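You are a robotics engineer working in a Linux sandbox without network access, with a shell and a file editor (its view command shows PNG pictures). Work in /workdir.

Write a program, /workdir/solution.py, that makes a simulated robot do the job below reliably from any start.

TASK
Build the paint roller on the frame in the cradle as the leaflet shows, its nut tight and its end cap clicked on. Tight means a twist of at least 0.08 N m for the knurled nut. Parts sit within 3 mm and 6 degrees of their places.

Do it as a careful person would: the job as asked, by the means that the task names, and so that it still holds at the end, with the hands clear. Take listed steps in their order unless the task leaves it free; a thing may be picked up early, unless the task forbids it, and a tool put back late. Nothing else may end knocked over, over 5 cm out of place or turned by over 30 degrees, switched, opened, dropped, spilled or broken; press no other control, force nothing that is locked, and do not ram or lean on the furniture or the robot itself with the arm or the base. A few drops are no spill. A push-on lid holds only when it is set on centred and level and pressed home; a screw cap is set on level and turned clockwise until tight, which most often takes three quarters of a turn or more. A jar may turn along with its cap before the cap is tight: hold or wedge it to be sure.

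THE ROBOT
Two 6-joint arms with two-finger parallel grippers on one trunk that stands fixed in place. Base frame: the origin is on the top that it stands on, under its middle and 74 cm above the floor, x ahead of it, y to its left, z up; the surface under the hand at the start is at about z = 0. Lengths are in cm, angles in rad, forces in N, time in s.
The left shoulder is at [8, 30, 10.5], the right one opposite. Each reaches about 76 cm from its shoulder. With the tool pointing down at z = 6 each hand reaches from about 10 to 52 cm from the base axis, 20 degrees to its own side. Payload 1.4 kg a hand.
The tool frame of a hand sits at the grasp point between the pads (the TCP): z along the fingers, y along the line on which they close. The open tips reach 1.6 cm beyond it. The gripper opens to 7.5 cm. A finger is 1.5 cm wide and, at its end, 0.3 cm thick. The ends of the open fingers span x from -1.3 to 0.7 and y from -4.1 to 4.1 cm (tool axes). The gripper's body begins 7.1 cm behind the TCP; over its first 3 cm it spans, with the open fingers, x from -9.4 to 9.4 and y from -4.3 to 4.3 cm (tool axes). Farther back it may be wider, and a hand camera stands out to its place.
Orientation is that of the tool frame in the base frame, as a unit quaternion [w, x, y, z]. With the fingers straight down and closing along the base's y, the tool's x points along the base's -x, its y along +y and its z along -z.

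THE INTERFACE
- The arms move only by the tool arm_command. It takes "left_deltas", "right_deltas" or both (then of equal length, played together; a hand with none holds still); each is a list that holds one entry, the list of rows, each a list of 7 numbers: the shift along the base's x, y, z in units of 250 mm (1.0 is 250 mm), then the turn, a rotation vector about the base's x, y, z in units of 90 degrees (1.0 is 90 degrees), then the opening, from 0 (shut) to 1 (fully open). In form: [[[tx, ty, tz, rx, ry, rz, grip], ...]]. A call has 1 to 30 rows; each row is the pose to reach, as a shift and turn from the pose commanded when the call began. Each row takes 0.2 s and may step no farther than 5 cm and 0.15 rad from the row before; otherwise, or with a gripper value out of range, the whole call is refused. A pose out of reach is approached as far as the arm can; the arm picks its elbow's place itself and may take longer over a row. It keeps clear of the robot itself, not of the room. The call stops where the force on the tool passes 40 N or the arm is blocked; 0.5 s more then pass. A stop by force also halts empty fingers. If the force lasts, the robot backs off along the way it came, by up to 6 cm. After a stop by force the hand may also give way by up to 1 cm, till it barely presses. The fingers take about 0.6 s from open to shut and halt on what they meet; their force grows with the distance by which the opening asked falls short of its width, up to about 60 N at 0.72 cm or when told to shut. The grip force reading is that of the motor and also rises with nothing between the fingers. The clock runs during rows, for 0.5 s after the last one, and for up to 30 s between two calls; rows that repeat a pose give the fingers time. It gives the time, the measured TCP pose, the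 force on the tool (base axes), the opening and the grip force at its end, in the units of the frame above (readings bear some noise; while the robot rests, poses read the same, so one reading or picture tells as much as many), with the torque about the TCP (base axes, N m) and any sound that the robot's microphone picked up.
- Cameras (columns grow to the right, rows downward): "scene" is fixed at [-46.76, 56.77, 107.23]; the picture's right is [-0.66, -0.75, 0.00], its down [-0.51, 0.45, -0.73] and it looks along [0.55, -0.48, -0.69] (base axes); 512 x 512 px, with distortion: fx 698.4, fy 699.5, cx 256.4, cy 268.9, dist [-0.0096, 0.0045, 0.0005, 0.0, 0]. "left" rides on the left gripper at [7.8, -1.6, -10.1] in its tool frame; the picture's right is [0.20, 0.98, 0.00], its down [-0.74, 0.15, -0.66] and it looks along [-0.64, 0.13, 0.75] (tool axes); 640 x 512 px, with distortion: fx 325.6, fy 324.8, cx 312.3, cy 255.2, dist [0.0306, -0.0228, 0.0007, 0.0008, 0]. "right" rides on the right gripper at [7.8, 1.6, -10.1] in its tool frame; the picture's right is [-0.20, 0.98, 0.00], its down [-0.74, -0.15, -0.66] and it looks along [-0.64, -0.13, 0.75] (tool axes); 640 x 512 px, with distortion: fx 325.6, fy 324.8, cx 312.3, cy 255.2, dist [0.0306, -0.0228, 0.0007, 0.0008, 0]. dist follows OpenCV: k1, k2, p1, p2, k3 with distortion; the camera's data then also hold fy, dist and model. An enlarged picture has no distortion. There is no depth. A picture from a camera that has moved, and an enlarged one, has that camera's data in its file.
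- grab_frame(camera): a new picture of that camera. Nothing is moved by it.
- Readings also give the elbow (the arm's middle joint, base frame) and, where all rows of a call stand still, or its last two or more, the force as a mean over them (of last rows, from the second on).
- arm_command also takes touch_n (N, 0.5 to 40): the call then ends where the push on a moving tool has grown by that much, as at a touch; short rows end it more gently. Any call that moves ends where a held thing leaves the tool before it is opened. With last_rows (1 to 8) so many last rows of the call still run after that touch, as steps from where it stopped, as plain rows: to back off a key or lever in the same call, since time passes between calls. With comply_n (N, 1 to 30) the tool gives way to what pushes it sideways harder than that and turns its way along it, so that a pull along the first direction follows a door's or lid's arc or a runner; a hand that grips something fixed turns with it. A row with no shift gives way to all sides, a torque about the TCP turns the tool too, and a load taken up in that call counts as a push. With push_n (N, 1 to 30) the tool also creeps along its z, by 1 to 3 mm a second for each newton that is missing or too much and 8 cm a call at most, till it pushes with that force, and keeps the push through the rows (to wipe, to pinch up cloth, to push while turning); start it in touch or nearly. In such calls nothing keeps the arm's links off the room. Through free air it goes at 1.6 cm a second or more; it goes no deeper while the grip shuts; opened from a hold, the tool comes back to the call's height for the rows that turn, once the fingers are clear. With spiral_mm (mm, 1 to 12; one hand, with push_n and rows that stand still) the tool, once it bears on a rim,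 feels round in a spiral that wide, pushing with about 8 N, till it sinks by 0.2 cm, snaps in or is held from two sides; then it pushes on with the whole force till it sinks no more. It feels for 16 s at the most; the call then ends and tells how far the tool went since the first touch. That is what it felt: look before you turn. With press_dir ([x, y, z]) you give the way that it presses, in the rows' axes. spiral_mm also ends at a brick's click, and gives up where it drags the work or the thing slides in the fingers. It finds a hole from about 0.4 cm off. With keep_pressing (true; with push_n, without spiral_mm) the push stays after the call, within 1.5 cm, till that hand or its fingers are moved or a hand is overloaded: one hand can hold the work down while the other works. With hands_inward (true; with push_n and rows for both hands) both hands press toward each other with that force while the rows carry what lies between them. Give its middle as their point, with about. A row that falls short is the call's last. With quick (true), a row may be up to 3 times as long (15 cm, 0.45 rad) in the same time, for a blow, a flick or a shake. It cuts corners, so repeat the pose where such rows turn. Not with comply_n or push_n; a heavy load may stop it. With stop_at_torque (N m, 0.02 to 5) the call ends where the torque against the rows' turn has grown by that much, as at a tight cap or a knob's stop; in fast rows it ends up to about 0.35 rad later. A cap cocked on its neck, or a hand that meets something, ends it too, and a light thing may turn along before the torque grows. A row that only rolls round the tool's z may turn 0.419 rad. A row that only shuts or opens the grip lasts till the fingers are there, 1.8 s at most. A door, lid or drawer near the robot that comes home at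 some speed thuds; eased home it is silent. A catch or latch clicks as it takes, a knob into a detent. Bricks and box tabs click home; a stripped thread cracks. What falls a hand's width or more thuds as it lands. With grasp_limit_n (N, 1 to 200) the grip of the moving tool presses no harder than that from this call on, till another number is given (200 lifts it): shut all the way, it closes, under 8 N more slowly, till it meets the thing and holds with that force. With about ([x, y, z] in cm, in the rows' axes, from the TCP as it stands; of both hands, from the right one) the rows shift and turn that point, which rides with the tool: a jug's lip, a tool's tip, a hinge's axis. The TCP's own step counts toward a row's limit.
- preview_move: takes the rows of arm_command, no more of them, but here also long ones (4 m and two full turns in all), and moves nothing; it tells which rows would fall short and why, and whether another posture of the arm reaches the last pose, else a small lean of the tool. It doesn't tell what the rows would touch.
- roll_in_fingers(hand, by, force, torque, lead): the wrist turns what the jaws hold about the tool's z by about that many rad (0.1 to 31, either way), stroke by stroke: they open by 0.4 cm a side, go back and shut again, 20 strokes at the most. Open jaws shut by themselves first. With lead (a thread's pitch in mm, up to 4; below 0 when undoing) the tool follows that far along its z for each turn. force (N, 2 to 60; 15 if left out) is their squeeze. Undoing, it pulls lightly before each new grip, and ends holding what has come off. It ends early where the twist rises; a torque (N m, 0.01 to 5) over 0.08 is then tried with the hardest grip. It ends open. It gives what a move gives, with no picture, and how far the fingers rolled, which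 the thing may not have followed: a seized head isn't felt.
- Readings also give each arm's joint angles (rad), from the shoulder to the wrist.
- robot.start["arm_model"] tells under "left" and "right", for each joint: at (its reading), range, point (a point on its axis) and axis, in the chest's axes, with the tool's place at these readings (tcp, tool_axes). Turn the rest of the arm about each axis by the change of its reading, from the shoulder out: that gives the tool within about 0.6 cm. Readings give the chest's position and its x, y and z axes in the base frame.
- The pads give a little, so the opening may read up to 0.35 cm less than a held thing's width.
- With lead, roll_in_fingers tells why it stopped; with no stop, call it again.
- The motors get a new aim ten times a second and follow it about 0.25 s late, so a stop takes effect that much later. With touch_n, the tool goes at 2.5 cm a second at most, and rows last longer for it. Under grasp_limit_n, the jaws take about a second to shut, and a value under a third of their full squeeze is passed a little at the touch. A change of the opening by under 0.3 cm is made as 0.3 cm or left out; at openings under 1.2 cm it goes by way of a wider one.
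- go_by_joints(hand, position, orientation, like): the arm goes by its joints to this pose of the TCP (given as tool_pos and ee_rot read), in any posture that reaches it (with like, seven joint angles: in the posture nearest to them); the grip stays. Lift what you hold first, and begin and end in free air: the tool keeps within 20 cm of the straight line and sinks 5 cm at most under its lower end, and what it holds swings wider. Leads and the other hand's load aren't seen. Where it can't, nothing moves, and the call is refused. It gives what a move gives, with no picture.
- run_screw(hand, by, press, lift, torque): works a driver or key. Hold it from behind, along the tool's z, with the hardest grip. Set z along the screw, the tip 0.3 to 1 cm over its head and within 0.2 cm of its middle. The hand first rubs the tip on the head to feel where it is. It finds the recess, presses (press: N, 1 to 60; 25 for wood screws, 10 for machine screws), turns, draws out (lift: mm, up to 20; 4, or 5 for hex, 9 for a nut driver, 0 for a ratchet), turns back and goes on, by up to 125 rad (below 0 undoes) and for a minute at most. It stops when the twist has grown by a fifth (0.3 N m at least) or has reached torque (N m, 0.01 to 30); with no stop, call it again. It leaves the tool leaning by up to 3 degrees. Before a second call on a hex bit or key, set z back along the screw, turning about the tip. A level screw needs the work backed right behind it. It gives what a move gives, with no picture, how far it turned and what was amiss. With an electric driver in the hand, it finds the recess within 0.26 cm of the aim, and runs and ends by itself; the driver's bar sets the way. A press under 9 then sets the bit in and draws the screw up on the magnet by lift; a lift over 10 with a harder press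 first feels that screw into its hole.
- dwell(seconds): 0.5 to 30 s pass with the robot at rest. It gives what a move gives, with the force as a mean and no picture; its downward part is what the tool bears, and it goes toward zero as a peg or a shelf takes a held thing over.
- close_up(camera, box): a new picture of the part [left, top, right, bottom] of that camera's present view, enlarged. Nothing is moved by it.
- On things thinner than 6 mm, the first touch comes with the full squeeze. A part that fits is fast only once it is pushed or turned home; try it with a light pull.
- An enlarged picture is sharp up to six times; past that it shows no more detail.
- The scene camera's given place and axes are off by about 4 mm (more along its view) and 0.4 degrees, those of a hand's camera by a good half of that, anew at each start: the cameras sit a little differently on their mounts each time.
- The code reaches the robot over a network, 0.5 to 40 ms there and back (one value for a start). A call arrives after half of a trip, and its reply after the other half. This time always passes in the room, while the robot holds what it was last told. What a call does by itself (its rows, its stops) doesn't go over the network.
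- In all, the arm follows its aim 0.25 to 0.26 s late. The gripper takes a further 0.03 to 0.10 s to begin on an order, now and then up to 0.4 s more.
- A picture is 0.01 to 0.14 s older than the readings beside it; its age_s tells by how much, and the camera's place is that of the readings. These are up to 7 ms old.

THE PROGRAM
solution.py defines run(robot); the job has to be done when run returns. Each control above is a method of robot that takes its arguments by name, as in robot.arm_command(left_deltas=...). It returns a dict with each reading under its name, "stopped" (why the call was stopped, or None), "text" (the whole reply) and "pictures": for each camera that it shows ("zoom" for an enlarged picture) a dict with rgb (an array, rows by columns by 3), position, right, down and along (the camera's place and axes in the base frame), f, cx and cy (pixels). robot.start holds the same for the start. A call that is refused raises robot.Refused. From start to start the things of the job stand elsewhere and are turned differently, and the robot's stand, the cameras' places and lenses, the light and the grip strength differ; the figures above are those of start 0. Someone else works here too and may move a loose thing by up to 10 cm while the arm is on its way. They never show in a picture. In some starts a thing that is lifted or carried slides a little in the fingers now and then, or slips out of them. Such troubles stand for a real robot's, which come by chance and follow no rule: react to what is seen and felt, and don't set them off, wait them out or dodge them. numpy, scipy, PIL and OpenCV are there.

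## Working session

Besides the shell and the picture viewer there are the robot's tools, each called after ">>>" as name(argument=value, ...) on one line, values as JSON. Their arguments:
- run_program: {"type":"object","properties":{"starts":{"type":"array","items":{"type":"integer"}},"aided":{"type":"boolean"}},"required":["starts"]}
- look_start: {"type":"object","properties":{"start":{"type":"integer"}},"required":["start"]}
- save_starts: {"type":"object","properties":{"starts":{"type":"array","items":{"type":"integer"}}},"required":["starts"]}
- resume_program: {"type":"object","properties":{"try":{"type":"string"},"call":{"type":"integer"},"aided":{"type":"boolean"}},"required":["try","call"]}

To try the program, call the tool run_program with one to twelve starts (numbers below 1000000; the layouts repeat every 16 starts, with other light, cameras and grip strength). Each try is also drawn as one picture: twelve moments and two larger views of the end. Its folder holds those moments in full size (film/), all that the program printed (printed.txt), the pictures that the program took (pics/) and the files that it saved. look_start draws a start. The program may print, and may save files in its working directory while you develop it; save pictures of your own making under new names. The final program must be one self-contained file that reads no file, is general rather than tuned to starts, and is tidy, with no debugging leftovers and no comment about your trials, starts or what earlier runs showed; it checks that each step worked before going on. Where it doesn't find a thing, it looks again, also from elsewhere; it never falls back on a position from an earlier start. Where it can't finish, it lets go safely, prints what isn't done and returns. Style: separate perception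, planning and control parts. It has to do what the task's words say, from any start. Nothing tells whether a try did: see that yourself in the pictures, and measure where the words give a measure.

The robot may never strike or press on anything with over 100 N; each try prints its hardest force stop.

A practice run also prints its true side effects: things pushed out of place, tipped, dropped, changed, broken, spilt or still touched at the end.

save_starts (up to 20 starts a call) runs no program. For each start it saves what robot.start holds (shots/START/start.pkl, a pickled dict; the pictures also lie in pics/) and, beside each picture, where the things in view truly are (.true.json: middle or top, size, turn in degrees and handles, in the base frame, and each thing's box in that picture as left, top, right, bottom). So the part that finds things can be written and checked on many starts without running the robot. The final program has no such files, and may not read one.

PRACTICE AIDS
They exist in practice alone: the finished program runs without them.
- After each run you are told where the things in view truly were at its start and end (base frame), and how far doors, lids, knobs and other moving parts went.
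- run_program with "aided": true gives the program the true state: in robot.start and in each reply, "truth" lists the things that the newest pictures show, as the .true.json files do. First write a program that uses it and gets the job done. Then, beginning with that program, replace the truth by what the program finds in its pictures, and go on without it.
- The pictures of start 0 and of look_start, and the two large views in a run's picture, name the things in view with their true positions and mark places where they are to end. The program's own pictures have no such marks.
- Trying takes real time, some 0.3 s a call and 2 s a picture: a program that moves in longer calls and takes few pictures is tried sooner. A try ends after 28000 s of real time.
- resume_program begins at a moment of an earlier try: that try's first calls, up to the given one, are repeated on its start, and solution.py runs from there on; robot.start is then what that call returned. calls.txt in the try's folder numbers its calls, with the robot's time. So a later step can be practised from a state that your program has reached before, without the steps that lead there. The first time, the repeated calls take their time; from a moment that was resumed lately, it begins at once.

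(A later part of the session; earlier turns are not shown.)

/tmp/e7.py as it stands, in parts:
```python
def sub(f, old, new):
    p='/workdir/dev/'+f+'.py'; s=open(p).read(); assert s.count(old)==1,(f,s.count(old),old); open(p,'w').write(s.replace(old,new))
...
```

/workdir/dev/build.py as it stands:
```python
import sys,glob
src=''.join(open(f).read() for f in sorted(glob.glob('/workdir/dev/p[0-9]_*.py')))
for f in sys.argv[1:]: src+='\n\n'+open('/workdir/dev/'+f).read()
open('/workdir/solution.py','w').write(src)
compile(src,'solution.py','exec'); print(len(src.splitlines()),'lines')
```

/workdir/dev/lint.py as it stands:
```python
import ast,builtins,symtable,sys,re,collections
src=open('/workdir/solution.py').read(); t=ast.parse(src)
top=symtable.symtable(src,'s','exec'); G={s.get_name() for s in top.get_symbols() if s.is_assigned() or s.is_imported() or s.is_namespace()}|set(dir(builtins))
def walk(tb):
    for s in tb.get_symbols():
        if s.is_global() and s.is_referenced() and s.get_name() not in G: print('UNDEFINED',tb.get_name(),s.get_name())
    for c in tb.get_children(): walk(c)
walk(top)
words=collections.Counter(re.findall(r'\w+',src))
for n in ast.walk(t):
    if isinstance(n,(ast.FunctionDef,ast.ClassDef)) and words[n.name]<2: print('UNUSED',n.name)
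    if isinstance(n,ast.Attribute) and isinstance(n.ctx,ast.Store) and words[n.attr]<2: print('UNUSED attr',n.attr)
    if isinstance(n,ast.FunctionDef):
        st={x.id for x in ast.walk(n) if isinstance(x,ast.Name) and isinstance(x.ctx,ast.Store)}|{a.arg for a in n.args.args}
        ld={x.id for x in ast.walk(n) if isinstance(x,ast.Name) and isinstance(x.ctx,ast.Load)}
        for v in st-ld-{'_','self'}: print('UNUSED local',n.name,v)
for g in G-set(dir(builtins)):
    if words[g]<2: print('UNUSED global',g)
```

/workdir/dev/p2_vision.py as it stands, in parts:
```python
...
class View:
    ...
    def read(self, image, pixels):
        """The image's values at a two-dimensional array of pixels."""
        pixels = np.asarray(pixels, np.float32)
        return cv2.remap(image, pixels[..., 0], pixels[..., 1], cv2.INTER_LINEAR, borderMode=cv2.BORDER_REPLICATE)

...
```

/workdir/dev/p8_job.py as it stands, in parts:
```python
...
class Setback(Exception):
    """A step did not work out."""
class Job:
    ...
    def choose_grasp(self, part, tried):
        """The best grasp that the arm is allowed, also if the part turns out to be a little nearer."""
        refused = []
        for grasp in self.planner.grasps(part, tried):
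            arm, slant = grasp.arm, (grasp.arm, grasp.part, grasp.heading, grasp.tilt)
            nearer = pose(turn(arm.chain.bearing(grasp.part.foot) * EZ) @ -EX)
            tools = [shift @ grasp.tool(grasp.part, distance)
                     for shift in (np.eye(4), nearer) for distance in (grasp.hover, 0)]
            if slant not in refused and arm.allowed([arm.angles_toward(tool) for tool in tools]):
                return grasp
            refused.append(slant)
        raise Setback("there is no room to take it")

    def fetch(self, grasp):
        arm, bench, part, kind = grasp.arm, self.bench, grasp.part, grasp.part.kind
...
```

```bash
cd /workdir && cat dev/p4_bench.py && cat /tmp/e7.py | head -20
```

```text
# ======================================================================================
# Perception: finding the cradle, the leaflet and the parts on the table
# ======================================================================================

def table_grid(step, xs=(4, 57), ys=(-37, 37)):
    return np.stack(np.meshgrid(np.arange(*xs, step), np.arange(*ys, step), 0.0), -1).reshape(-1, 3)


def colour_masks(view):
    """Which pixels have which colour, judged against the table's."""
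    points = table_grid(1.5, (10, 46), (-28, 28))
    colours, shown = view.sample(view.smooth, points)
    shown &= view.uncovered(points, [], 0.2)
    woody = shown & (colours[:, 0] > 1.25 * colours[:, 2] + 4) & (colours[:, 0] > colours[:, 1])
    table = np.median(colours[woody] if woody.any() else colours, axis=0)
    red, light, blue = np.log((view.smooth + 8) / (table + 8)).transpose(2, 0, 1)
    warm, cool = red - light, blue - light
    grey = cool - 0.1 * light
    return {"table": (np.abs(grey) < 0.1) & (np.abs(warm) < 0.07) & (light > -0.8),
            "black": (light < -0.55) & ((grey > 0.1) | (light < -1.1)) & (warm > -0.35) & (warm < 0.1),
            "white": (light > -0.55) & (grey > 0.11) & (warm > -0.35),
            "green": (warm < -0.4) & (cool < 0.25),
            "yellow": (cool < -0.22) & (warm < -0.33 * cool) & (warm > -0.25)}


def silhouette_match(view, masks, kind, posture, feet):
    """How well a part's colour fills its outline at each place and ends there; 1 at best."""
    middles, axis = feet + carry(posture, kind.height / 2 * EZ), posture[:3, 2]
    eye = unit(view.camera[:3, 3] - middles)
    axis = axis * np.where(eye @ axis < 0, -1, 1)[:, None]
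    across = unit(np.cross(axis, eye))
    axes = np.stack([np.cross(across, axis), across, axis], 1)

    def share(mask, *points):
        return np.logical_and(*view.sample(mask, middles[:, None] + np.vstack(points) @ axes)).mean(1)

    around = np.linspace(-1, 1, 7) * QUARTER
    near, far = np.c_[np.cos(around), np.sin(around), 0 * around], np.c_[-np.cos(around), np.sin(around), 0 * around]
    circle, top = np.vstack([near, far[1:-1]]), kind.height / 2 * EZ
    core, beyond = kind.width / 2 - max(0.3, 0.1 * kind.width), kind.radius + 0.35
    colour, end = masks[kind.colour], top + 0.25 * kind.hollow * EZ
    wall = share(colour, (core + kind.radius - kind.width / 2) * near - 0.9 * top + 0.1 * EZ, core * near)
    if kind.hollow:
        wall = np.maximum(wall, share(colour, (kind.radius - 0.35) * circle + top))
        lid = share(~masks["table"] & ~colour, 0.6 * core * circle + top)
    else:
        lid = share(colour, core * circle + 0.92 * top)
    outside = share(~colour, beyond * near - end, beyond * near[[0, -1]], beyond * far + end)
    bare = share(masks["table"], (kind.radius + 1) * near - end)
    return (wall + lid) / 2 - 2 * (1 - outside) - np.maximum(0.5 - bare, 0) * (feet[:, 2] == 0)


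class Part:
    """A loose part: the place that it rests on under its middle and, if it has fallen over, the heading of its axis."""

    def __init__(self, kind, foot, lying=None):
        self.kind, self.foot, self.lying = kind, foot, lying

    @property
    def placed(self):
        return self.kind.resting(self.foot) if self.lying is None else self.kind.resting(self.foot, self.lying, QUARTER)

    def matches(self, other):
        near = math.dist(self.foot, other.foot) < 1.5 and abs(self.foot[2] - other.foot[2]) < 0.7
        aligned = abs(self.placed[:3, 2] @ other.placed[:3, 2]) > math.cos(25 * DEG)
        return self.kind.upright is other.kind.upright and near and aligned

    def bears(self, other):
        return (math.dist(self.foot[:2], other.foot[:2]) < self.kind.radius + 0.5
                and abs(self.foot[2] + self.kind.height - other.foot[2]) < 0.3)

    def overlaps(self, other):
        close = math.dist(self.foot[:2], other.foot[:2]) < (self.kind.width + other.kind.width) / 2 - 0.6
        return close and not self.bears(other) and not other.bears(self)


class Bench:
    """What is known of the table.

    cradle, spindle and leaflet are poses; stack lists the kind and height of each part on the spindle;
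    loose lists the other parts, and doubtful where some of them may still be instead;
    clutter holds places on the table that other things take up.
    """

    def __init__(self):
        self.cradle = self.spindle = self.leaflet = None
        self.cradle_support, self.clutter = 0.6, np.zeros((0, 3))
        self.stack, self.loose, self.doubtful, self.mistaken = [], [], [], []

    @property
    def covers(self):
        """What may hide the cradle, as shapes with their poses."""
        return [(FRAME, self.cradle), *((kind.shape, self.spindle @ raised(height)) for kind, height in self.stack)]

    @property
    def fixtures(self):
        """What may hide the table."""
        return [(CRADLE, self.cradle), *self.covers]

    def loose_of(self, kind):
        return [part for part in self.loose if part.kind.upright is kind]

    def neighbours(self, part):
        return [other for other in self.loose if 1.6 < math.dist(other.foot, part.foot) < 7 + other.kind.height / 2]

    def correct(self, part, seen):
        """Takes in what a close look at a part has shown there: some part, or None."""
        self.loose.remove(part)
        if seen is None or not seen.matches(part):
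            self.mistaken.append(part)
        if seen is not None:
            if seen.kind.upright is not part.kind.upright:
                self.loose = [other for other in self.loose if other.kind.upright is not seen.kind.upright]
            self.loose.append(Part(seen.kind, np.r_[seen.foot[:2], part.foot[2]], seen.lying))
            self.doubtful = [other for other in self.doubtful if other.kind.upright is not seen.kind.upright]

    def find_cradle(self, view):
        """Looks for the green handle all over the table, then for the cradle's edges around it."""
        green = colour_masks(view)["green"]
        places = table_grid(1.0, (15, 60))
        places = places[np.logical_and(*view.sample(green, places + HANDLE[0, 2] * EZ))]
        middle, guesses = HANDLE.mean(0) * [1, 1, 0], []
        beside = np.vstack([(HANDLE - middle) * [1, 3, 1], (HANDLE[[0, 1, -2, -1]] - middle) * [1.8, 1, 1]])
        for heading in np.arange(-180, 180, 6) * DEG if len(places) else []:
            axes = turn(heading * EZ)
            on, off = (view.sample(green, places[:, None] + points @ axes.T)[0].mean(1)
                       for points in (HANDLE - middle, beside))
            guesses.append(((on - off).max(), pose(places[(on - off).argmax()] - axes @ middle, axes)))
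        for _, guess in sorted(guesses, key=lambda guess: -guess[0])[:6]:
            spread = np.c_[spread_about(pose(middle), (0.7, 0.7, 0), (0, 0, 3 * DEG)), view.doubt_of(guess)]
            placed, support = fit(view, CRADLE, guess, spread, [(FRAME, guess)], [(HANDLE, green)])
            if support > self.cradle_support:
                self.cradle_support, heading = support, math.atan2(placed[1, 0], placed[0, 0])
                self.cradle = self.spindle = pose(placed[:3, 3] * [1, 1, 0], turn(heading * EZ))

    def register(self, view):
        """Corrects a view's camera by the cradle in it; tells whether that worked."""
        ends = carry(self.cradle, np.linspace(0, 23, 12)[:, None] * EX + EZ)
        if (view.sample(view.rgb, ends)[1] & view.uncovered(ends, [], 0)).mean() < 0.3:
            return False
        patches = [(HANDLE, colour_masks(view)["green"])]
        placed, support = fit(view, CRADLE, self.cradle, view.doubt_of(self.cradle), self.covers, patches)
        if support > 0.55:
            view.camera = self.cradle @ inverse(placed) @ view.camera
        return support > 0.55

    def _tally(self, views, cells):
        """For each place on the table, in how many views it is white, bare wood, and shown at all."""
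        counts = np.zeros((3, len(cells)))
        for view in views:
            masks, free = colour_masks(view), view.uncovered(cells, self.fixtures, 0.2)
            white, shown = view.sample(masks["white"], cells)
            counts += free & shown & np.array([white, view.sample(masks["table"], cells)[0], shown])
        return counts

    def find_clutter(self, views):
        """Patches wider than any part in which the table does not show."""
        cells = table_grid(1.5, (6, 60), (-54, 54))
        _, wood, shown = self._tally(views, cells)
        covered = (wood < 0.25 * shown).reshape(-1, len(np.unique(cells[:, 0]))).astype(np.float32)
        cores = (cv2.blur(covered, (7, 7)) > 0.8).astype(np.uint8)
        self.clutter = cells[cv2.dilate(cores, np.ones((7, 7))).ravel() > 0]

    def find_leaflet(self, views):
        """The line beyond the cradle where the wood gives way to white; x points across it."""
        cells = table_grid(0.5, (30, 75), (-30, 30))
        white, wood, _ = self._tally(views, cells)
        paper = (white - wood) / (white + wood + 1)

        def contrast(line):
            across = carry(inverse(line), cells)[:, 0]
            return paper[np.abs(across - 1.5) < 1.5].sum() - paper[np.abs(across + 1.5) < 1.5].sum()

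        self.leaflet = max((self.cradle @ pose(x * EX, turn(heading * EZ)) for x in np.arange(24, 45, 0.5)
                            for heading in np.arange(-20, 21, 2) * DEG), key=contrast)

    def find_parts(self, views, kinds, least_merit):
        """Brings the loose parts up to date and returns the kinds that are missing.

        kinds has one entry for each part that there should be.  One clear view gives a merit of 1.
        """
        masks = [colour_masks(view) for view in views]
        found = [(merit - self._against(views, masks, part), part) for kind in dict.fromkeys(kinds)
                 for merit, part in self._with_memory(kind, self._sightings(views, masks, kind))]
        missing, earlier, self.loose = list(kinds), self.loose + self.doubtful, []
        for merit, part in sorted(found, key=lambda entry: -entry[0]):
            if merit > least_merit and part.kind.upright in missing and not any(map(part.overlaps, self.loose)):
                missing.remove(part.kind.upright)
                self.loose.append(part)
        self.doubtful = [part for part in earlier
                         if not any(map(part.overlaps, self.loose)) and self._against(views, masks, part) < 0.5]
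        return missing

    def _places(self, kind):
        """Where a part may rest: on the table before the leaflet or, after a fall, on the cradle or another part."""
        table = table_grid(0.3)
        places = [table[carry(inverse(self.leaflet), table)[:, 0] < -kind.radius]]
        for (xs, ys), height in LEDGES if not kind.tall else []:
            places.append(carry(self.cradle, table_grid(0.3, xs, ys) + height * EZ))
        for other in self.loose:
            if other.lying is None and not other.kind.hollow and not kind.tall and other.kind.colour != kind.colour:
                top = table[np.linalg.norm(table - other.foot, axis=1) < other.kind.width / 2]
                places.append(top + other.kind.height * EZ)
        return np.vstack(places)

    def _sightings(self, views, masks, kind):
        """The parts of this kind that the views seem to show, with their merits; vague views add up to little."""
        feet, sightings = self._places(kind), []
        lying = (np.arange(0, 180, 10) * DEG, 0.8) if kind.tall else (np.arange(0, 180, 20) * DEG, 0.6)
        for postures, weight in (([None], 1.0), lying)[:1 + kind.reversible]:
            squares = (self._merits(view, mask, kind, postures, feet) ** 2 for view, mask in zip(views, masks))
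            merits = weight * np.sqrt(sum(squares))
            while merits.max() > 0.25:
                posture, cell = np.unravel_index(merits.argmax(), merits.shape)
                close = (np.linalg.norm(feet - feet[cell], axis=1) < 1.5) & (feet[:, 2] == feet[cell, 2])
                foot = np.average(feet[close], 0, merits[posture, close] ** 2)
                amid_clutter = (np.linalg.norm(self.clutter - foot, axis=1) < 1.1).any()
                sightings.append((merits.max() / (1 + amid_clutter), Part(kind, foot, postures[posture])))
                merits[:, close] = 0
        return sightings

    def _merits(self, view, masks, kind, postures, feet):
        """How much one view speaks for a part in each of these postures at each of these places."""
        poses = [Part(kind, np.zeros(3), posture).placed for posture in postures]
        middles = feet + carry(poses[0], kind.height / 2 * EZ)
        rim = unit((view.camera[:3, 3] - feet) * [1, 1, 0]) * (kind.width / 2 - 0.3)
        probes = [middles + rim, middles + rim + (kind.height / 2 - 0.2) * EZ] if postures[0] is None else [middles]
        cells = np.flatnonzero(np.logical_and(*view.sample(masks[kind.colour], np.array(probes))).any(0))
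        matches = np.array([silhouette_match(view, masks, kind, placed, feet[cells]) for placed in poses])
        cells, matches = cells[matches.max(0) > 0.4], matches[:, matches.max(0) > 0.4]
        merits = np.zeros((len(poses), len(feet)))
        merits[:, cells] = np.maximum(matches - 0.4, 0) / 0.6 * view.uncovered(middles[cells], self.fixtures, 0.1)
        return merits

    def _with_memory(self, kind, sightings):
        """A part that is known already counts for almost as much as one clear view."""
        for known in self.loose_of(kind):
            merit, seen = next((entry for entry in sightings if entry[1].matches(known)), (0.0, known))
            sightings = [entry for entry in sightings if entry[1] is not seen]
            foot = (known.foot + merit * seen.foot) / (1 + merit)
            sightings.append((merit + 0.9, Part(known.kind, foot, seen.lying)))
        return sightings

    def _against(self, views, masks, part):
        """What speaks against a part: views of bare table in its place, and close looks that found nothing there."""
        kind = part.kind
        heights = [kind.height] if part.lying is None else np.array([0.15, 0.5, 0.85]) * kind.height
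        rings = [ring(share * kind.width / 2, z, 10) for share in (0.4, 0.8) for z in heights]
        face = carry(part.placed, np.vstack(rings))
        shifts = np.vstack([np.zeros(3), ring(0.4, 0, 6), ring(0.9, 0, 10)])[:, None]
        bare = [np.logical_and(*view.sample(mask["table"], face + shifts @ view.camera[:3, :3].T)).mean(1).min()
                for view, mask in zip(views, masks)]
        return np.clip(4 * (np.array(bare) - 0.3), 0, 2).sum() + 0.5 * sum(map(part.matches, self.mistaken))
def sub(f, old, new):
    p='/workdir/dev/'+f+'.py'; s=open(p).read(); assert s.count(old)==1,(f,s.count(old),old); open(p,'w').write(s.replace(old,new))
sub('p0_geometry','import functools\n','''"""Builds the paint roller on the frame in the cradle, in the leaflet's order.

Perception fits edge models of the cradle, the spindle and the parts to the pictures; the cradle also
tells where each hand truly is.  Planning chooses grasps and free ways, control moves the soft arms
along them, and the job puts on one part after another, checking each step and repeating what fails.
"""

import functools
''')
sub('p2_vision','''    normals = outline.drawn(guess)[1]
    layer = np.round(np.arctan2(normals[:, 1], normals[:, 0]) / math.pi * view.ORIENTATIONS).astype(int) % view.ORIENTATIONS
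''','''    normals = outline.drawn(guess)[1]
    directions = np.arctan2(normals[:, 1], normals[:, 0])
    layer = np.round(directions / math.pi * view.ORIENTATIONS).astype(int) % view.ORIENTATIONS
''')
sub('p3_models','''    return [Hull(motor), Hull(back + 1.6 * cube @ camera[:3, :3].T), Hull(np.vstack([back + cube, cube + [-2, 0, -13]]))]
''','''    stalk = np.vstack([back + cube, cube + [-2, 0, -13]])
    return [Hull(motor), Hull(back + 1.6 * cube @ camera[:3, :3].T), Hull(stalk)]
```

```bash
cd /workdir && cat > /tmp/e20.py <<'EOF'
exec(open('/tmp/e7.py').read().split("sub('p0_geometry'")[0])
sub('p8_job','''            refused.append(slant)
        raise Setback("there is no room to take it")
''','''            refused.append(slant)
        self.bench.mistaken.append(part)
        raise Setback("there is no room to take it")
''')
EOF
python3 /tmp/e20.py && cat dev/p6_planning.py
```

```text
# ======================================================================================
# Planning: grasps and ways that keep clear of everything
# ======================================================================================

ORDER = [COLLAR, FLANGED_HUB, CAGE, PLAIN_HUB, COLLAR, NUT, SLEEVE, CAP]
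FINGER_ROOM = 1.9
HANDOVER_TILT = 16 * DEG

# Poses of the left hand as position, tilt and roll in degrees; the right hand mirrors them.
PARK = ((23, 39, 21), 26, 0)
LOOKOUTS = [((22, 26, 21), 26, 40), ((16, 14, 21), 26, 0), ((22, 7, 22), 22, -20),
            ((34, 12, 20), 19, 35), ((24, 36, 21), 24, 100)]
FURTHER_LOOKOUTS = [((36, 22, 20), 19, 100), ((36, 22, 20), 19, 0), ((26, 14, 21), 22, -90)]


def tool_axes(heading, tilt):
    """The fingers point down, leaning by the tilt toward the heading."""
    return turn(heading * EZ) @ turn(-tilt * EY) @ np.diag([-1.0, 1.0, -1.0])


def fingertip_pose(point, heading, tilt):
    """The tool's pose that has the fingers' lowest corners on either side of a point."""
    axes = tool_axes(heading, tilt)
    return pose(point - axes @ [0.68 if tilt >= 0 else -0.52, 0, 1.57], axes)


def hold(kind, tilt):
    """The pose in the tool frame that a part is to have between the pads."""
    behind = math.copysign(0.45 if kind.height < 2 else 0.2, tilt)
    return inverse(fingertip_pose(np.array([-behind, 0, kind.fingertips]), 0, tilt))


def cylinder_points(radius, bottom, top, step=0.8):
    count = max(6, round(2 * math.pi * radius / step))
    sides = [ring(radius, z, count) for z in np.linspace(bottom, top, math.ceil((top - bottom) / step) + 1)]
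    return np.vstack(sides + [ring(radius / 2, z, count // 2) for z in (bottom, top)])


TRUNK_POINTS = np.vstack([cylinder_points(*size, 1.2) for size in ((5.4, 0, 5.5), (3.8, 5.5, 11), (2.4, 11, 35))])
LEAFLET_POINTS = np.array([[0.5 * z, y, z] for y in np.arange(-33, 33, 1.5) for z in np.arange(0, 27, 1.5)])
CRADLE_POINTS = np.vstack([*(np.linspace(a, b, 2 + int(math.dist(a, b) / 0.7)) for a, b in CRADLE.lines),
                           cylinder_points(0.3, 3, SPINDLE_TIP),
                           carry(pose((7.5, 0, 9.5), turn_onto(EZ, EX)), cylinder_points(1.3, 0, 15.5))])


class Grasp:
    """A way to take a part from the table.

    The part starts nearer to one finger by off_centre.  A grasp that is not final does not suit the
    spindle and only serves to stand the part up or to bring it to a better place.
    """

    def __init__(self, arm, part, heading, tilt, off_centre=0.0, final=False, by_ends=False):
        kind = part.kind
        self.arm, self.part, self.heading, self.tilt = arm, part, heading, tilt
        self.final, self.by_ends = final, by_ends
        self.opening = (kind.height if by_ends else kind.width) + FINGER_ROOM
        if part.lying is None:
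            self.from_foot = inverse(pose(off_centre * EY) @ hold(kind, tilt))
            self.away, self.hover = EZ, kind.height - kind.fingertips + 2
        else:
            behind = 0.45 if by_ends else 1.4 * kind.tall * math.sin(tilt)
            self.from_foot = fingertip_pose(np.array([-behind, 0, max(kind.radius - 1.1, 0.2)]), 0, tilt)
            self.away, self.hover = -self.from_foot[:3, 2], max(kind.height, 2 * kind.radius) + 1.5

    def _heading_at(self, part):
        if part.lying is None:
            return self.heading
        return self.heading + math.remainder(part.lying - self.by_ends * QUARTER - self.heading, math.pi)

    def tool(self, part, distance=0.0):
        """The tool's pose at the part, or so far back on its way there."""
        return pose(part.foot, turn(self._heading_at(part) * EZ)) @ pose(distance * self.away) @ self.from_foot

    def clearance(self, part, space):
        return min(space.clearance(self.tool(part, distance)) for distance in (0, 1.5, 3.5, 6, 9))

    def load(self, part, tool):
        """What the hand holds once it has closed at this pose."""
        heading, pitch = self._heading_at(part) + self.by_ends * QUARTER, 0 if part.lying is None else QUARTER
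        placed = inverse(tool) @ part.kind.resting(part.foot, heading, pitch)
        placed = pose(rotation=turn_onto(placed[:3, 2 if self.by_ends else 1], EY)) @ placed
        placed[1, 3] = -self.by_ends * part.kind.height / 2
        origin = Part(part.kind, np.r_[part.foot[:2], self.part.foot[2]], part.lying)
        return Load(part.kind, placed, self.by_ends, (origin, tool))

    def likeness(self, other):
        """1 for much the same grasp, 0.5 for another one of the same part."""
        difference = math.hypot(self.heading - other.heading, 2 * self.tilt - 2 * other.tilt)
        same_slant = self.arm is other.arm and difference < 15 * DEG
        return (math.dist(self.part.foot, other.part.foot) < 1.5) * (1 + same_slant) / 2


class Space:
    """The room that one hand, with what it holds, has among the points around it and over the table."""

    CRUISING_HEIGHTS = (0, 14, 18, 22, 26, 30)

    def __init__(self, arm, points, opening):
        self.arm, self.points = arm, points
        self.solids = hand_shape(opening).solids + wrist_solids(arm.mount)
        self.corners = np.vstack([solid.corners for solid in self.solids])
        self.back = self.corners[self.corners[:, 2] < -2]
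        if arm.load:
            self.solids.append(Hull(carry(arm.load.placed, arm.load.kind.hull.corners)))
            self.corners = np.vstack([self.corners, self.solids[-1].corners])

    def clearance(self, tool):
        """The least gap, up to 4 cm; that between the table and the fingers' ends or their load does not count."""
        near, least = carry(inverse(tool), self.points), min(4.0, carry(tool, self.back)[:, 2].min())
        for solid in self.solids:
            inside = ((near > solid.corners.min(0) - least) & (near < solid.corners.max(0) + least)).all(1)
            if inside.any():
                least = min(least, solid.clearance(near[inside]).min())
        return least

    def lowest(self, tool):
        return carry(tool, self.corners)[:, 2].min()

    def gaps(self, path):
        return np.array([min(self.clearance(tool), self.lowest(tool)) for tool in map(self.arm.tool_at, path)])

    def routes(self, goal):
        """Free paths of joint angles from where the arm is, up, across and down to the goal; the best first."""
        ends = [self.arm.angles, goal]
        least = min(0.4, *self.gaps(ends) - 0.2)
        for slope in (0, 0.7):
            columns, found = [self._column(angles, slope) for angles in ends], []
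            for height in self.CRUISING_HEIGHTS:
                up, down = ([angles for z, angles in column if z <= height] for column in columns)
                path = self._leg(up) + self._leg(np.linspace(up[-1], down[-1], 7)) + self._leg(down[::-1]) or [goal]
                gaps = self.gaps(path)
                if gaps.min() > least:
                    found.append(((np.maximum(2.5 - gaps, 0) ** 2).sum() + 0.03 * len(path), path))
            yield from (path for _, path in sorted(found, key=lambda entry: entry[0]))

    def _column(self, angles, slope):
        """Heights and joint angles above a posture, which counts as height 0, sloping away from the shoulder."""
        tool, column = self.arm.tool_at(angles), [(0, angles)]
        upward = turn(self.arm.chain.bearing(tool[:3, 3]) * EZ) @ [slope, 0, 1]
        for z in range(2 * math.ceil(tool[2, 3] / 2 + 0.25), self.CRUISING_HEIGHTS[-1] + 1, 2):
            column.append((z, self.arm.angles_toward(pose((z - tool[2, 3]) * upward) @ tool, column[-1][1], 3 * DEG)))
        return column

    def _leg(self, stops):
        """Even steps through joint angles, slower at both ends."""
        tools = [self.arm.chain.forward(angles)[0] for angles in stops]
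        moves = np.reshape([untwist(inverse(a) @ b) for a, b in zip(tools, tools[1:])], (-1, 2, 3))
        marks = np.r_[0, np.cumsum((np.linalg.norm(moves, axis=2) / [2.5, 0.085]).max(1))]
        if marks[-1] < 0.02:
            return []
        steps = marks[-1] * eased(marks[-1])
        return list(np.transpose([np.interp(steps, marks, joint) for joint in np.transpose(stops)]))


class Planner:
    """Chooses poses and paths from what is known of the bench."""

    def __init__(self, bench, arms):
        self.bench, self.arms = bench, arms

    def space(self, arm, opening, without=None):
        """The room for a hand.  A part that it is to take is left out, with what it rests on and seeming clutter."""
        bench = self.bench
        if bench.leaflet is None:
            return Space(arm, TRUNK_POINTS, opening)
        clutter, parts, floor = bench.clutter, bench.loose + bench.doubtful, 0.0
        if without is not None:
            clutter = clutter[np.linalg.norm(clutter - without.foot, axis=1) > 7]
            parts, floor = [part for part in parts if part is not without], without.foot[2]
        bodies = [(part.kind, part.placed) for part in parts]
        bodies += [(kind, bench.spindle @ raised(height)) for kind, height in bench.stack]
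        points = np.vstack([TRUNK_POINTS, carry(bench.cradle, CRADLE_POINTS), carry(bench.leaflet, LEAFLET_POINTS),
                            clutter + 2 * EZ, clutter + 5 * EZ,
                            *(carry(placed, cylinder_points(kind.radius, 0, kind.height)) for kind, placed in bodies)])
        return Space(arm, points[points[:, 2] > floor + 0.05], opening)

    def lookout(self, arm, position, tilt, roll):
        position = np.multiply(position, [1, arm.sign, 1])
        return pose(position, tool_axes(arm.chain.bearing(position), tilt * DEG) @ turn(arm.sign * roll * DEG * EZ))

    def spindle_lookout(self, arm, aside):
        heading = arm.chain.bearing(self.bench.spindle[:3, 3]) + aside
        return pose(carry(self.bench.spindle, 20 * EZ) - turn(heading * EZ) @ (4 * EX), tool_axes(heading, 22 * DEG))

    def on_spindle(self, arm, placed, height, turned=0.0, offset=(0, 0)):
        """The tool's pose that has a part, with this pose in the tool frame, on the spindle's line."""
        foot = carry(self.bench.spindle, height * EZ)
        axes = turn_onto(EZ, self.bench.spindle[:3, 2]) @ turn((arm.chain.bearing(foot) + turned) * EZ)
        return pose(foot + axes @ [*offset, 0], axes) @ inverse(placed)

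    def reaches(self, arm, tool, margin=4 * DEG):
        return arm.chain.margin(arm.angles_for(tool)) > margin

    def least_tilt(self, arm, kind):
        """The wrist can't point straight down above the spindle, so the part is held at a slant."""
        for tilt in np.arange(kind.least_tilt, 35, 2) * DEG:
            if self.reaches(arm, self.on_spindle(arm, hold(kind, tilt), SPINDLE_TIP + 2)):
                break
        return tilt

    def grasps(self, wanted, tried):
        """The ways to take a part or else to clear a neighbour away, the best first.

        The costly checks are made only when a grasp's turn comes.
        """
        queue, space = [], functools.cache(self.space)
        wanted = next(filter(wanted.bears, self.bench.loose), wanted)
        for arm, part in itertools.product(self.arms, [wanted, *self.bench.neighbours(wanted)]):
            across = max(0, -arm.sign * part.foot[1])
            detour = 0 if part is wanted else 3.5 - 0.05 * part.kind.height
            ways = self._upright_grasps if part.lying is None else self._lying_grasps
            for cost, grasp in ways(arm, part) if across < 11 else []:
                cost += 0.04 * across + sum(map(grasp.likeness, tried)) + detour
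                queue.append((cost, len(queue), False, grasp))
        heapq.heapify(queue)
        while queue:
            cost, number, checked, grasp = heapq.heappop(queue)
            if checked:
                yield grasp
                continue
            arm, part = grasp.arm, grasp.part
            clearance = grasp.clearance(part, space(arm, grasp.opening, part))
            if (clearance > 0.25 and self.reaches(arm, grasp.tool(part))
                    and self.reaches(arm, grasp.tool(part, grasp.hover), -10 * DEG)):
                cost += max(0, 1.2 - clearance) + 0.4 * max(0, 2.5 - clearance)
                heapq.heappush(queue, (cost, number, True, grasp))

    def _upright_grasps(self, arm, part):
        least, bearing = self.least_tilt(arm, part.kind), arm.chain.bearing(part.foot)
        extras, asides = np.array([0, 5, 10, 15, 27, -10, -20, -30]) * DEG, np.arange(-105, 106, 7.5) * DEG
        for extra, aside, off_centre in itertools.product(extras, asides, (0,) if part.kind.tall else (0, -0.45, 0.45)):
            final = 0 <= extra < 20 * DEG
            cost = 0.35 * abs(aside) + 0.8 * abs(off_centre) + (4 * extra if final else 1.3 + abs(extra) / 2)
            yield cost, Grasp(arm, part, bearing + aside, least + extra, off_centre, final)

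    def _lying_grasps(self, arm, part):
        """A steep slant lets the hand stand the part up; else it is first laid down in a better way."""
        bearing = arm.chain.bearing(part.foot)
        for end, tilt in itertools.product((0, math.pi), np.array([46, -35, 30, 15, 0, -15]) * DEG):
            aside = math.remainder(part.lying + end - bearing, 2 * math.pi)
            yield 0.35 * abs(aside) + 2 * (abs(tilt) < 33 * DEG), Grasp(arm, part, bearing + aside, tilt)
            if part.kind.height + FINGER_ROOM < FULL_OPENING and tilt >= 0:
                aside = math.remainder(aside + QUARTER, 2 * math.pi)
                yield 0.35 * abs(aside) + 1.8 + tilt / 2, Grasp(arm, part, bearing + aside, tilt, by_ends=True)

    def free_spots(self, arm):
        """Where the held part may go, in easy reach and far from all else, and the tool's pose there.

        It stands if it can; failing that, a flat part leans so that it settles on its face; failing that, it lies.
        """
        kind, space = arm.load.kind, self.space(arm, arm.opening + FINGER_ROOM)
        places = []
        for spot in table_grid(2.0, (26, 41), (8, 25)) * [1, arm.sign, 1]:
            room = min(np.linalg.norm(space.points[:, :2] - spot[:2], axis=1).min(), 10)
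            too_near = max(0, 29 - math.dist(spot[:2], arm.chain.foot))
            best_aside = 45 * DEG if too_near else 0  # a steep grasp must not lean toward the shoulder
            places += [(room - 0.3 * too_near - 2 * abs(abs(aside) - best_aside), spot, arm.chain.bearing(spot) + aside)
                       for aside in np.arange(-90, 91, 45) * DEG]
        places.sort(key=lambda place: -place[0])
        leans = (90,) if arm.load.by_ends else (0, 90) if kind.tall else (0, 20, -20, 40, -40, 90)
        for lean, end, (_, spot, heading) in itertools.product(leans, (0, 180)[:1 + kind.reversible], places):
            tool = kind.resting(spot, heading, (lean + end) * DEG) @ inverse(arm.load.placed)
            tool = raised(-space.lowest(tool)) @ tool
            if (tool[2, 2] < -0.45 and space.clearance(tool) > 0.8
                    and all(self.reaches(arm, raised(z) @ tool) for z in (0, 2))):
                yield Part(kind, spot, heading if lean == 90 else None), tool

    def handover(self, giver, taker):
        """The poses of a hand and its part at which the other hand best takes that, crosswise, by its other end."""
        kind = giver.load.kind.upright
        held = giver.load.placed @ pose(kind.height * EZ, turn(math.pi * EY))
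        best, spaces = (5 * DEG, None), {arm: self.space(arm, FULL_OPENING) for arm in self.arms}
        grip = inverse(hold(kind, HANDOVER_TILT))
        choices = itertools.product((26, 32), (-5, 0, 5), (70, 90), (90, 105), range(-90, 91, 30), (-90, 90))
        for x, y, heading, tilt, roll, cross in choices:
            tool = pose((x, y, 30), tool_axes(-giver.sign * heading * DEG, tilt * DEG) @ turn(roll * DEG * EZ))
            placed = tool @ held @ pose(rotation=turn(cross * DEG * EZ))
            poses = [(giver, tool), *((taker, placed @ raised(back) @ grip) for back in (0, 7))]
            margin = min(arm.chain.margin(arm.angles_for(target)) for arm, target in poses)
            if margin > best[0] and all(spaces[arm].clearance(target) > 2 for arm, target in poses):
                best = margin, (tool, placed)
        return best[1]

    def seat(self, kind):
        """The height at which a part's underside belongs."""
        return kind.seat or SHOULDER + sum(lower.height for lower, _ in self.bench.stack)

    def release_height(self, arm, rest):
        """How far down the hand can take a part before the palm nears the spindle's tip."""
        palm, tip = hand_shape(FULL_OPENING).solids[-1], carry(self.bench.spindle, SPINDLE_TIP * EZ)
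        height = SPINDLE_TIP - 0.6
        while height > rest and palm.clearance(carry(inverse(self.on_spindle(arm, arm.load.placed, height)), tip)) > 1:
            height -= 0.1
        return max(height, rest)

    def sweep(self, arm, placed, height):
        """How far the hand can swing around the spindle, clockwise and back."""
        def farthest(side):
            for angle in side * np.arange(68, 19, -6) * DEG:
                if self.reaches(arm, self.on_spindle(arm, placed, height, angle)):
                    break
            return angle

        return farthest(-1), farthest(1)

    def swing(self, arm, placed, height, start, end):
        """The joint angles along an arc around the spindle."""
        path = [arm.angles]
        for share in eased(abs(end - start) / 0.095):
            tool = self.on_spindle(arm, placed, height, start + share * (end - start))
            path.append(arm.angles_toward(tool, path[-1]))
        return path[1:]
```

```bash
cd /workdir && cat dev/p5_observer.py dev/p7_control.py
```

```text
# ======================================================================================
# Perception: measuring with the hands' cameras
# ======================================================================================

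class Load:
    """A part in the fingers, held by its sides or by its ends, and its pose in the tool frame.

    origin: the part as it was on the table, and the tool's pose there.
    """

    def __init__(self, kind, placed, by_ends=False, origin=None):
        self.kind, self.placed, self.by_ends, self.origin = kind, placed, by_ends, origin
        self.width = kind.height if by_ends else kind.width


class Observer:
    """Takes the pictures, and by them keeps the bench, the arms' errors and their loads up to date."""

    FOUND = 0.39

    def __init__(self, link, bench):
        self.link, self.bench = link, bench
        self.scene_lens = View(link.reading["pictures"]["scene"])

    def scene(self):
        lens = self.scene_lens
        view = self.link.picture("scene", lens.box_around(carry(inverse(lens.camera), (28, 0, 3)), 72))
        if self.bench.cradle is not None:
            self.bench.register(view)
        return view

    def calibrate(self, arm):
        """Finds how the camera sits on the hand, from the fingers in its picture."""
        view = self.link.picture(arm.side)
        view.camera = np.eye(4)
        spread = spread_about(arm.mount, 0.25, 0.15 * DEG)
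        placed, support = fit(view, hand_shape(arm.opening), inverse(arm.mount), spread)
        if support > self.FOUND:
            arm.mount = inverse(placed)

    def picture(self, arm, centre=None, width=None):
        """A picture of the hand's camera: all of it, or so many cm around a point, enlarged."""
        box = None if centre is None else arm.lens.box_around(carry(inverse(arm.tool @ arm.mount), centre), width)
        view = self.link.picture(arm.side, box)
        view.camera = arm.tool @ arm.mount
        view.covers = [(hand_shape(arm.opening), inverse(arm.mount))]
        return view

    def anchor(self, arm, angles, view):
        """Learns from the cradle in a hand's picture where that hand truly was."""
        view.camera = arm.tool_at(angles) @ arm.mount
        view.doubt = carry_twists(inverse(arm.mount), arm.errors.spread(angles))
        if self.bench.register(view):
            arm.errors.learn(angles, inverse(arm.chain.forward(angles)[0]) @ view.camera @ inverse(arm.mount))
        return view

    def sight(self, arm):
        view = self.picture(arm)
        view.covers += [(arm.load.kind.shape, inverse(arm.mount) @ arm.load.placed)] if arm.load else []
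        return self.anchor(arm, arm.angles, view)

    def _close_up(self, arm, kind, placed):
        return self.picture(arm, carry(placed, kind.height / 2 * EZ), 1.25 * max(kind.height, 2 * kind.radius) + 2)

    def _fit_part(self, view, kind, expected, spreads, covers=()):
        """A part's pose, or None, and its support.  Each later spread is wider and has to fit clearly better."""
        fits = [fit(view, kind.shape, expected, spread, covers) for spread in spreads]
        placed, support = fits[np.argmax([support - 0.06 * rank for rank, (_, support) in enumerate(fits)])]
        return placed if support > self.FOUND else None, support

    def _on_table(self, view, part, doubts):
        """The part as it exactly stands or lies, or None, and its support."""
        site, swing = inverse(part.placed) @ pose(part.foot), 0 if part.lying is None else 20 * DEG
        spreads = [spread_about(site, (shift, shift, min(shift, 0.3)), (0.3 * DEG, 0.3 * DEG, swing * shift))
                   for shift in doubts]
        covers = [*self.bench.fixtures, *((other.kind.shape, other.placed) for other in self.bench.neighbours(part))]
        placed, support = self._fit_part(view, part.kind, part.placed, spreads, covers)
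        if placed is None:
            return None, support
        lying = None if part.lying is None else math.atan2(placed[1, 2], placed[0, 2])
        return Part(part.kind, (placed @ site)[:3, 3], lying), support

    def identify(self, arm, part):
        """What a close look shows in a part's place: that part, one that looks like it, or None."""
        view = self._close_up(arm, part.kind, part.placed)
        best, most = self._on_table(view, part, (0.3, 0.75))
        kinds = next((group for group in LOOK_ALIKES if part.kind in group), [part.kind])
        others = [Part(kind, part.foot) for kind in kinds if kind is not part.kind or part.lying is not None]
        if part.kind.reversible and most < 0.65:
            others += [Part(part.kind, part.foot, heading) for heading in np.arange(0, 180, 30) * DEG]
        most += 0.08
        for other in others:
            seen, support = self._on_table(view, other, (0.6,))
            if support > most:
                best, most = seen, support
        return best

    def locate(self, arm, part):
        """The part as it is seen from close by; None if it has gone."""
        return self._on_table(self._close_up(arm, part.kind, part.placed), part, (0.12, 0.3))[0]

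    def offered(self, arm, kind, expected, doubt):
        """The pose of a part that the other hand holds out; None if it is not there."""
        spreads = [spread_about(raised(kind.height / 2), doubt, (5 * DEG * doubt, 5 * DEG * doubt, 0))]
        return self._fit_part(self._close_up(arm, kind, expected), kind, expected, spreads)[0]

    def check_load(self, arm):
        """Measures how the part lies in the fingers; tells whether it is there."""
        load, kind = arm.load, arm.load.kind
        pinch = pose(min(kind.height / 2 + kind.fingertips / 2, kind.fingertips + 1.5) * EZ, load.placed[:3, :3].T)
        spreads = [spread_about(pinch, (shift, 0.04, shift), (0.5 * DEG, angle, 0))
                   for shift, angle in ((0.12, 1.5 * DEG), (0.45, 7 * DEG))]
        expected = arm.tool @ load.placed
        placed = self._fit_part(self._close_up(arm, kind, expected), kind, expected, spreads)[0]
        if placed is not None:
            load.placed = inverse(arm.tool) @ placed
        return placed is not None

    def check_spindle(self, arm, kind, placed):
        """Measures how the spindle leans, since the frame has play in the cradle; a part may hide some of it."""
        bench = self.bench
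        view = self.picture(arm, carry(bench.spindle, (SPINDLE_TIP - 1.1) * EZ), 6)
        spread = spread_about(raised(6), (0.1, 0.03, 0.02), (0.8 * DEG, 0.3 * DEG, 0))
        spindle, support = fit(view, SPINDLE, bench.cradle, spread, [*bench.covers, (kind.shape, placed)])
        if support > self.FOUND:
            bench.spindle = spindle

    def height_on_spindle(self, arm, kind, expected):
        """How high a part sits on the spindle, if that is near the expected height; else None."""
        if expected + kind.height < SPINDLE_TIP - 0.5:
            self.check_spindle(arm, kind, self.bench.spindle @ raised(expected))
        spindle, spreads = self.bench.spindle, [spread_about(np.eye(4), (0.06, 0.06, 0.3), (DEG, DEG, 0))]
        seated, covers = spindle @ raised(expected), [*self.bench.covers, (SPINDLE, spindle)]
        placed = self._fit_part(self._close_up(arm, kind, seated), kind, seated, spreads, covers)[0]
        return None if placed is None else placed[2, 3]


# ======================================================================================
# Control: the arms
# ======================================================================================

class Link:
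    """The robot's calls, its latest readings and the sounds that it has heard."""

    def __init__(self, robot):
        self.robot, self.reading, self.sounds = robot, dict(robot.start), []

    def call(self, name, **arguments):
        reply = getattr(self.robot, name)(**arguments)
        if name != "preview_move":
            self.reading.update(reply)
        if reply.get("heard"):
            self.sounds.append(str(reply["heard"]))
        return reply

    def heard(self, word):
        return any(word in sound for sound in self.sounds)

    def picture(self, camera, box=None):
        if box is None:
            return View(self.call("grab_frame", camera=camera)["pictures"][camera])
        return View(self.call("close_up", camera=camera, box=[int(edge) for edge in box])["pictures"]["zoom"])


class Arm:
    """One arm.  Its poses are the true ones, as far as they are known."""

    STICKING = np.array([0.1, 0.2, 0.25, 0.45, 0.4, 0.4]) * DEG
    RUN_UP = np.array([0.8, 0.7, 0.0, 0.0, 1.2, 1.2]) * DEG

    def __init__(self, link, side):
        self.link, self.side, self.sign = link, side, 1 if side == "left" else -1
        start = link.reading
        self.chain = Chain(start["arm_model"][side], pose(start["chest position"], np.transpose(start["chest axes"])))
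        self.errors = PoseErrors(self.chain)
        self.lens = View(start["pictures"][side])
        self.mount = inverse(self.read) @ self.lens.camera
        self.grip, self.load = 1.0, None
        self.wound = np.zeros(6)

    def _reading(self, name):
        return np.array(self.link.reading[f"{self.side}_{name}"], float)

    @property
    def read(self):
        return pose(self._reading("tool_pos"), Rotation.from_quat(np.roll(self._reading("ee_rot"), -1)).as_matrix())

    @property
    def angles(self):
        coarse = self._reading("joint angles")[self.chain.real]
        fine = self.chain.solve(self.read, coarse)
        return coarse if fine is None else fine

    @property
    def tool(self):
        return self.tool_at(self.angles)

    @property
    def opening(self):
        return float(self._reading("width"))

    @property
    def push(self):
        """How hard the hand presses down."""
        return self._reading("ft_force")[2]

    @property
    def torque(self):
        """How hard the hand twists clockwise."""
        return self._reading("moment")[2]

    def grips(self, width):
        return -0.45 < self.opening - width < 0.2

    @property
    def laden(self):
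        return self.load is not None and self.grips(self.load.width)

    def tool_at(self, angles):
        return self.chain.forward(angles)[0] @ self.errors.error(angles)

    def angles_for(self, target, near=None):
        """The joint readings that put the tool at the target; None if it is too far."""
        angles = self.chain.solve(target, near)
        for _ in range(3):
            if angles is not None:
                angles = self.chain.solve(target @ inverse(self.errors.error(angles)), angles)
        return angles

    def angles_toward(self, target, near=None, margin=0.01):
        """The same within the joints' limits: at these the tool keeps its place and leans."""
        angles = self.angles_for(target, near)
        if self.chain.margin(angles) >= margin:
            return angles
        angles = next(guess for guess in (near, angles, self.angles) if guess is not None)
        for _ in range(2):
            angles = self.chain.nearest(target @ inverse(self.errors.error(angles)), angles, margin)
        return angles

    def miss(self, target):
        """How far the tool is from a pose; turns count as what they do 8 cm away."""
        miss = untwist(inverse(target) @ self.tool)
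        return max(np.linalg.norm(miss[:3]), 8 * np.linalg.norm(miss[3:]))

    def allowed(self, path):
        """Whether the robot's guard against meeting itself lets the arm go through these joint angles."""
        rows = [self._row(self.read, self.chain.forward(angles)[0]) for angles in path[::-(1 + len(path) // 16)][::-1]]
        return "fall short" not in self.link.call("preview_move", **{f"{self.side}_deltas": [rows]})["text"]

    def follow(self, path, **options):
        """Moves through joint angles, leading each joint by what it would stick; returns why it stopped, if so."""
        while path:
            path = self._in_short_steps(path)
            origin, before, wound, rows = self.chain.forward(self.angles)[0], self.angles, self.wound, []
            for angles in path[:30]:
                moving = np.abs(angles - before) > 0.04 * DEG
                wound = np.where(moving, np.sign(angles - before) * self.STICKING, wound)
                before = np.where(moving, angles, before)
                rows.append(self._row(origin, self.chain.forward(angles + wound - self.wound)[0]))
            stopped = self.link.call("arm_command", **{f"{self.side}_deltas": [rows]}, **options)["stopped"]
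            self.wound, path = np.zeros(6) if stopped else wound, path[30:]
            if stopped or np.abs(self.angles - before).max() > 12 * DEG:
                return stopped or "it fell short"
        return None

    def _in_short_steps(self, path):
        steps = [self.angles]
        for angles in path:
            step = untwist(inverse(self.chain.forward(steps[-1])[0]) @ self.chain.forward(angles)[0])
            count = math.ceil(max(np.linalg.norm(step[:3]) / 3.8, np.linalg.norm(step[3:]) / 0.125, 1))
            steps += list(np.linspace(steps[-1], angles, count + 1)[1:])
        return steps[1:]

    def _row(self, origin, aim):
        rotation = turn_vector(aim[:3, :3] @ origin[:3, :3].T)
        return [*map(float, (aim[:3, 3] - origin[:3, 3]) / 25), *map(float, rotation / (90 * DEG)), self.grip]

    def move(self, target, step=1.5, **options):
        """Goes straight to a target, or as near as the joints allow."""
        start, path = self.tool, [self.angles]
        shift, rotation = target[:3, 3] - start[:3, 3], turn_vector(target[:3, :3] @ start[:3, :3].T)
        for share in eased(max(np.linalg.norm(shift) / step, np.linalg.norm(rotation) / 0.06)):
            tool = pose(start[:3, 3] + share * shift, turn(share * rotation) @ start[:3, :3])
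            path.append(self.angles_toward(tool, path[-1]))
        return self.follow(path[1:], **options)

    def rise_to(self, height):
        if height > self.tool[2, 3] + 0.7:
            self.move(raised(height - self.tool[2, 3]) @ self.tool)

    def back_off(self):
        self.move(self.tool @ raised(-9))

    def settle(self, target, tolerance):
        for _ in range(2):
            if self.miss(target) > tolerance:
                self.move(target)

    def lower_to(self, target, beyond=0.0):
        """Comes down on a target with a run-up that every joint makes the same way each time.

        That leaves their friction and play as before, so a miss seen at one try is gone at the next.
        """
        start = self.angles
        heights = np.r_[1.5, 1.1, 0.75, np.linspace(0.5, -beyond, 3 + round(beyond / 0.22))]
        path = [self.angles_toward(raised(height) @ target, start) for height in heights]
        way = np.sign(path[-1] - path[0]) * [0, 1, 1, 1, 0, 0] + [1, 0, 0, 0, 1, 1]
        for row, share in enumerate((1.0, 0.6, 0.25)):
            path[row] = path[row] - share * way * self.RUN_UP
        rise = [start + share * (path[0] - start) for share in eased(max(2, np.abs(path[0] - start).max() / 0.04))]
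        return self.follow(rise + path + path[-1:])

    def press(self, target, limit, done):
        """Presses down harder and harder without drifting off the target's vertical, then lets up."""
        lead = np.zeros(6)
        for _ in range(25):
            angles = self.angles
            step = self.angles_toward(pose([*target[:2, 3], self.tool[2, 3] - 0.25], target[:3, :3]), angles) - angles
            if self.follow([angles + step] * 2):
                return
            lead += step
            if done() or self.push > limit or self.tool[2, 3] < target[2, 3] - 1.2:
                break
        self.follow([self.angles - share * lead for share in eased(4)])

    def set_opening(self, opening, **options):
        self.grip = float(np.clip(opening / FULL_OPENING, 0, 1))
        self.link.call("arm_command", **{f"{self.side}_deltas": [[[0.0] * 6 + [self.grip]] * 3]}, **options)

    def close_on(self, width, squeeze):
        self.set_opening(0, grasp_limit_n=squeeze)
        return self.grips(width)

    def release(self, width):
        self.set_opening(width + FINGER_ROOM)
        self.load = None
```

```bash
cd /workdir && python3 dev/build.py && python3 dev/lint.py; wc -l solution.py; grep -n "truth\|open(\|pickle" solution.py; rm -rf old/v9; mkdir -p old/v9 && cp dev/p*.py old/v9/; df -h /workdir | tail -1; md5sum solution.py
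```

```text
1945 lines
1945 solution.py
/dev/vda        252G   11G   71G  14% /
b9e7cbccd0b66d9c34afc794f17a2155  solution.py
```

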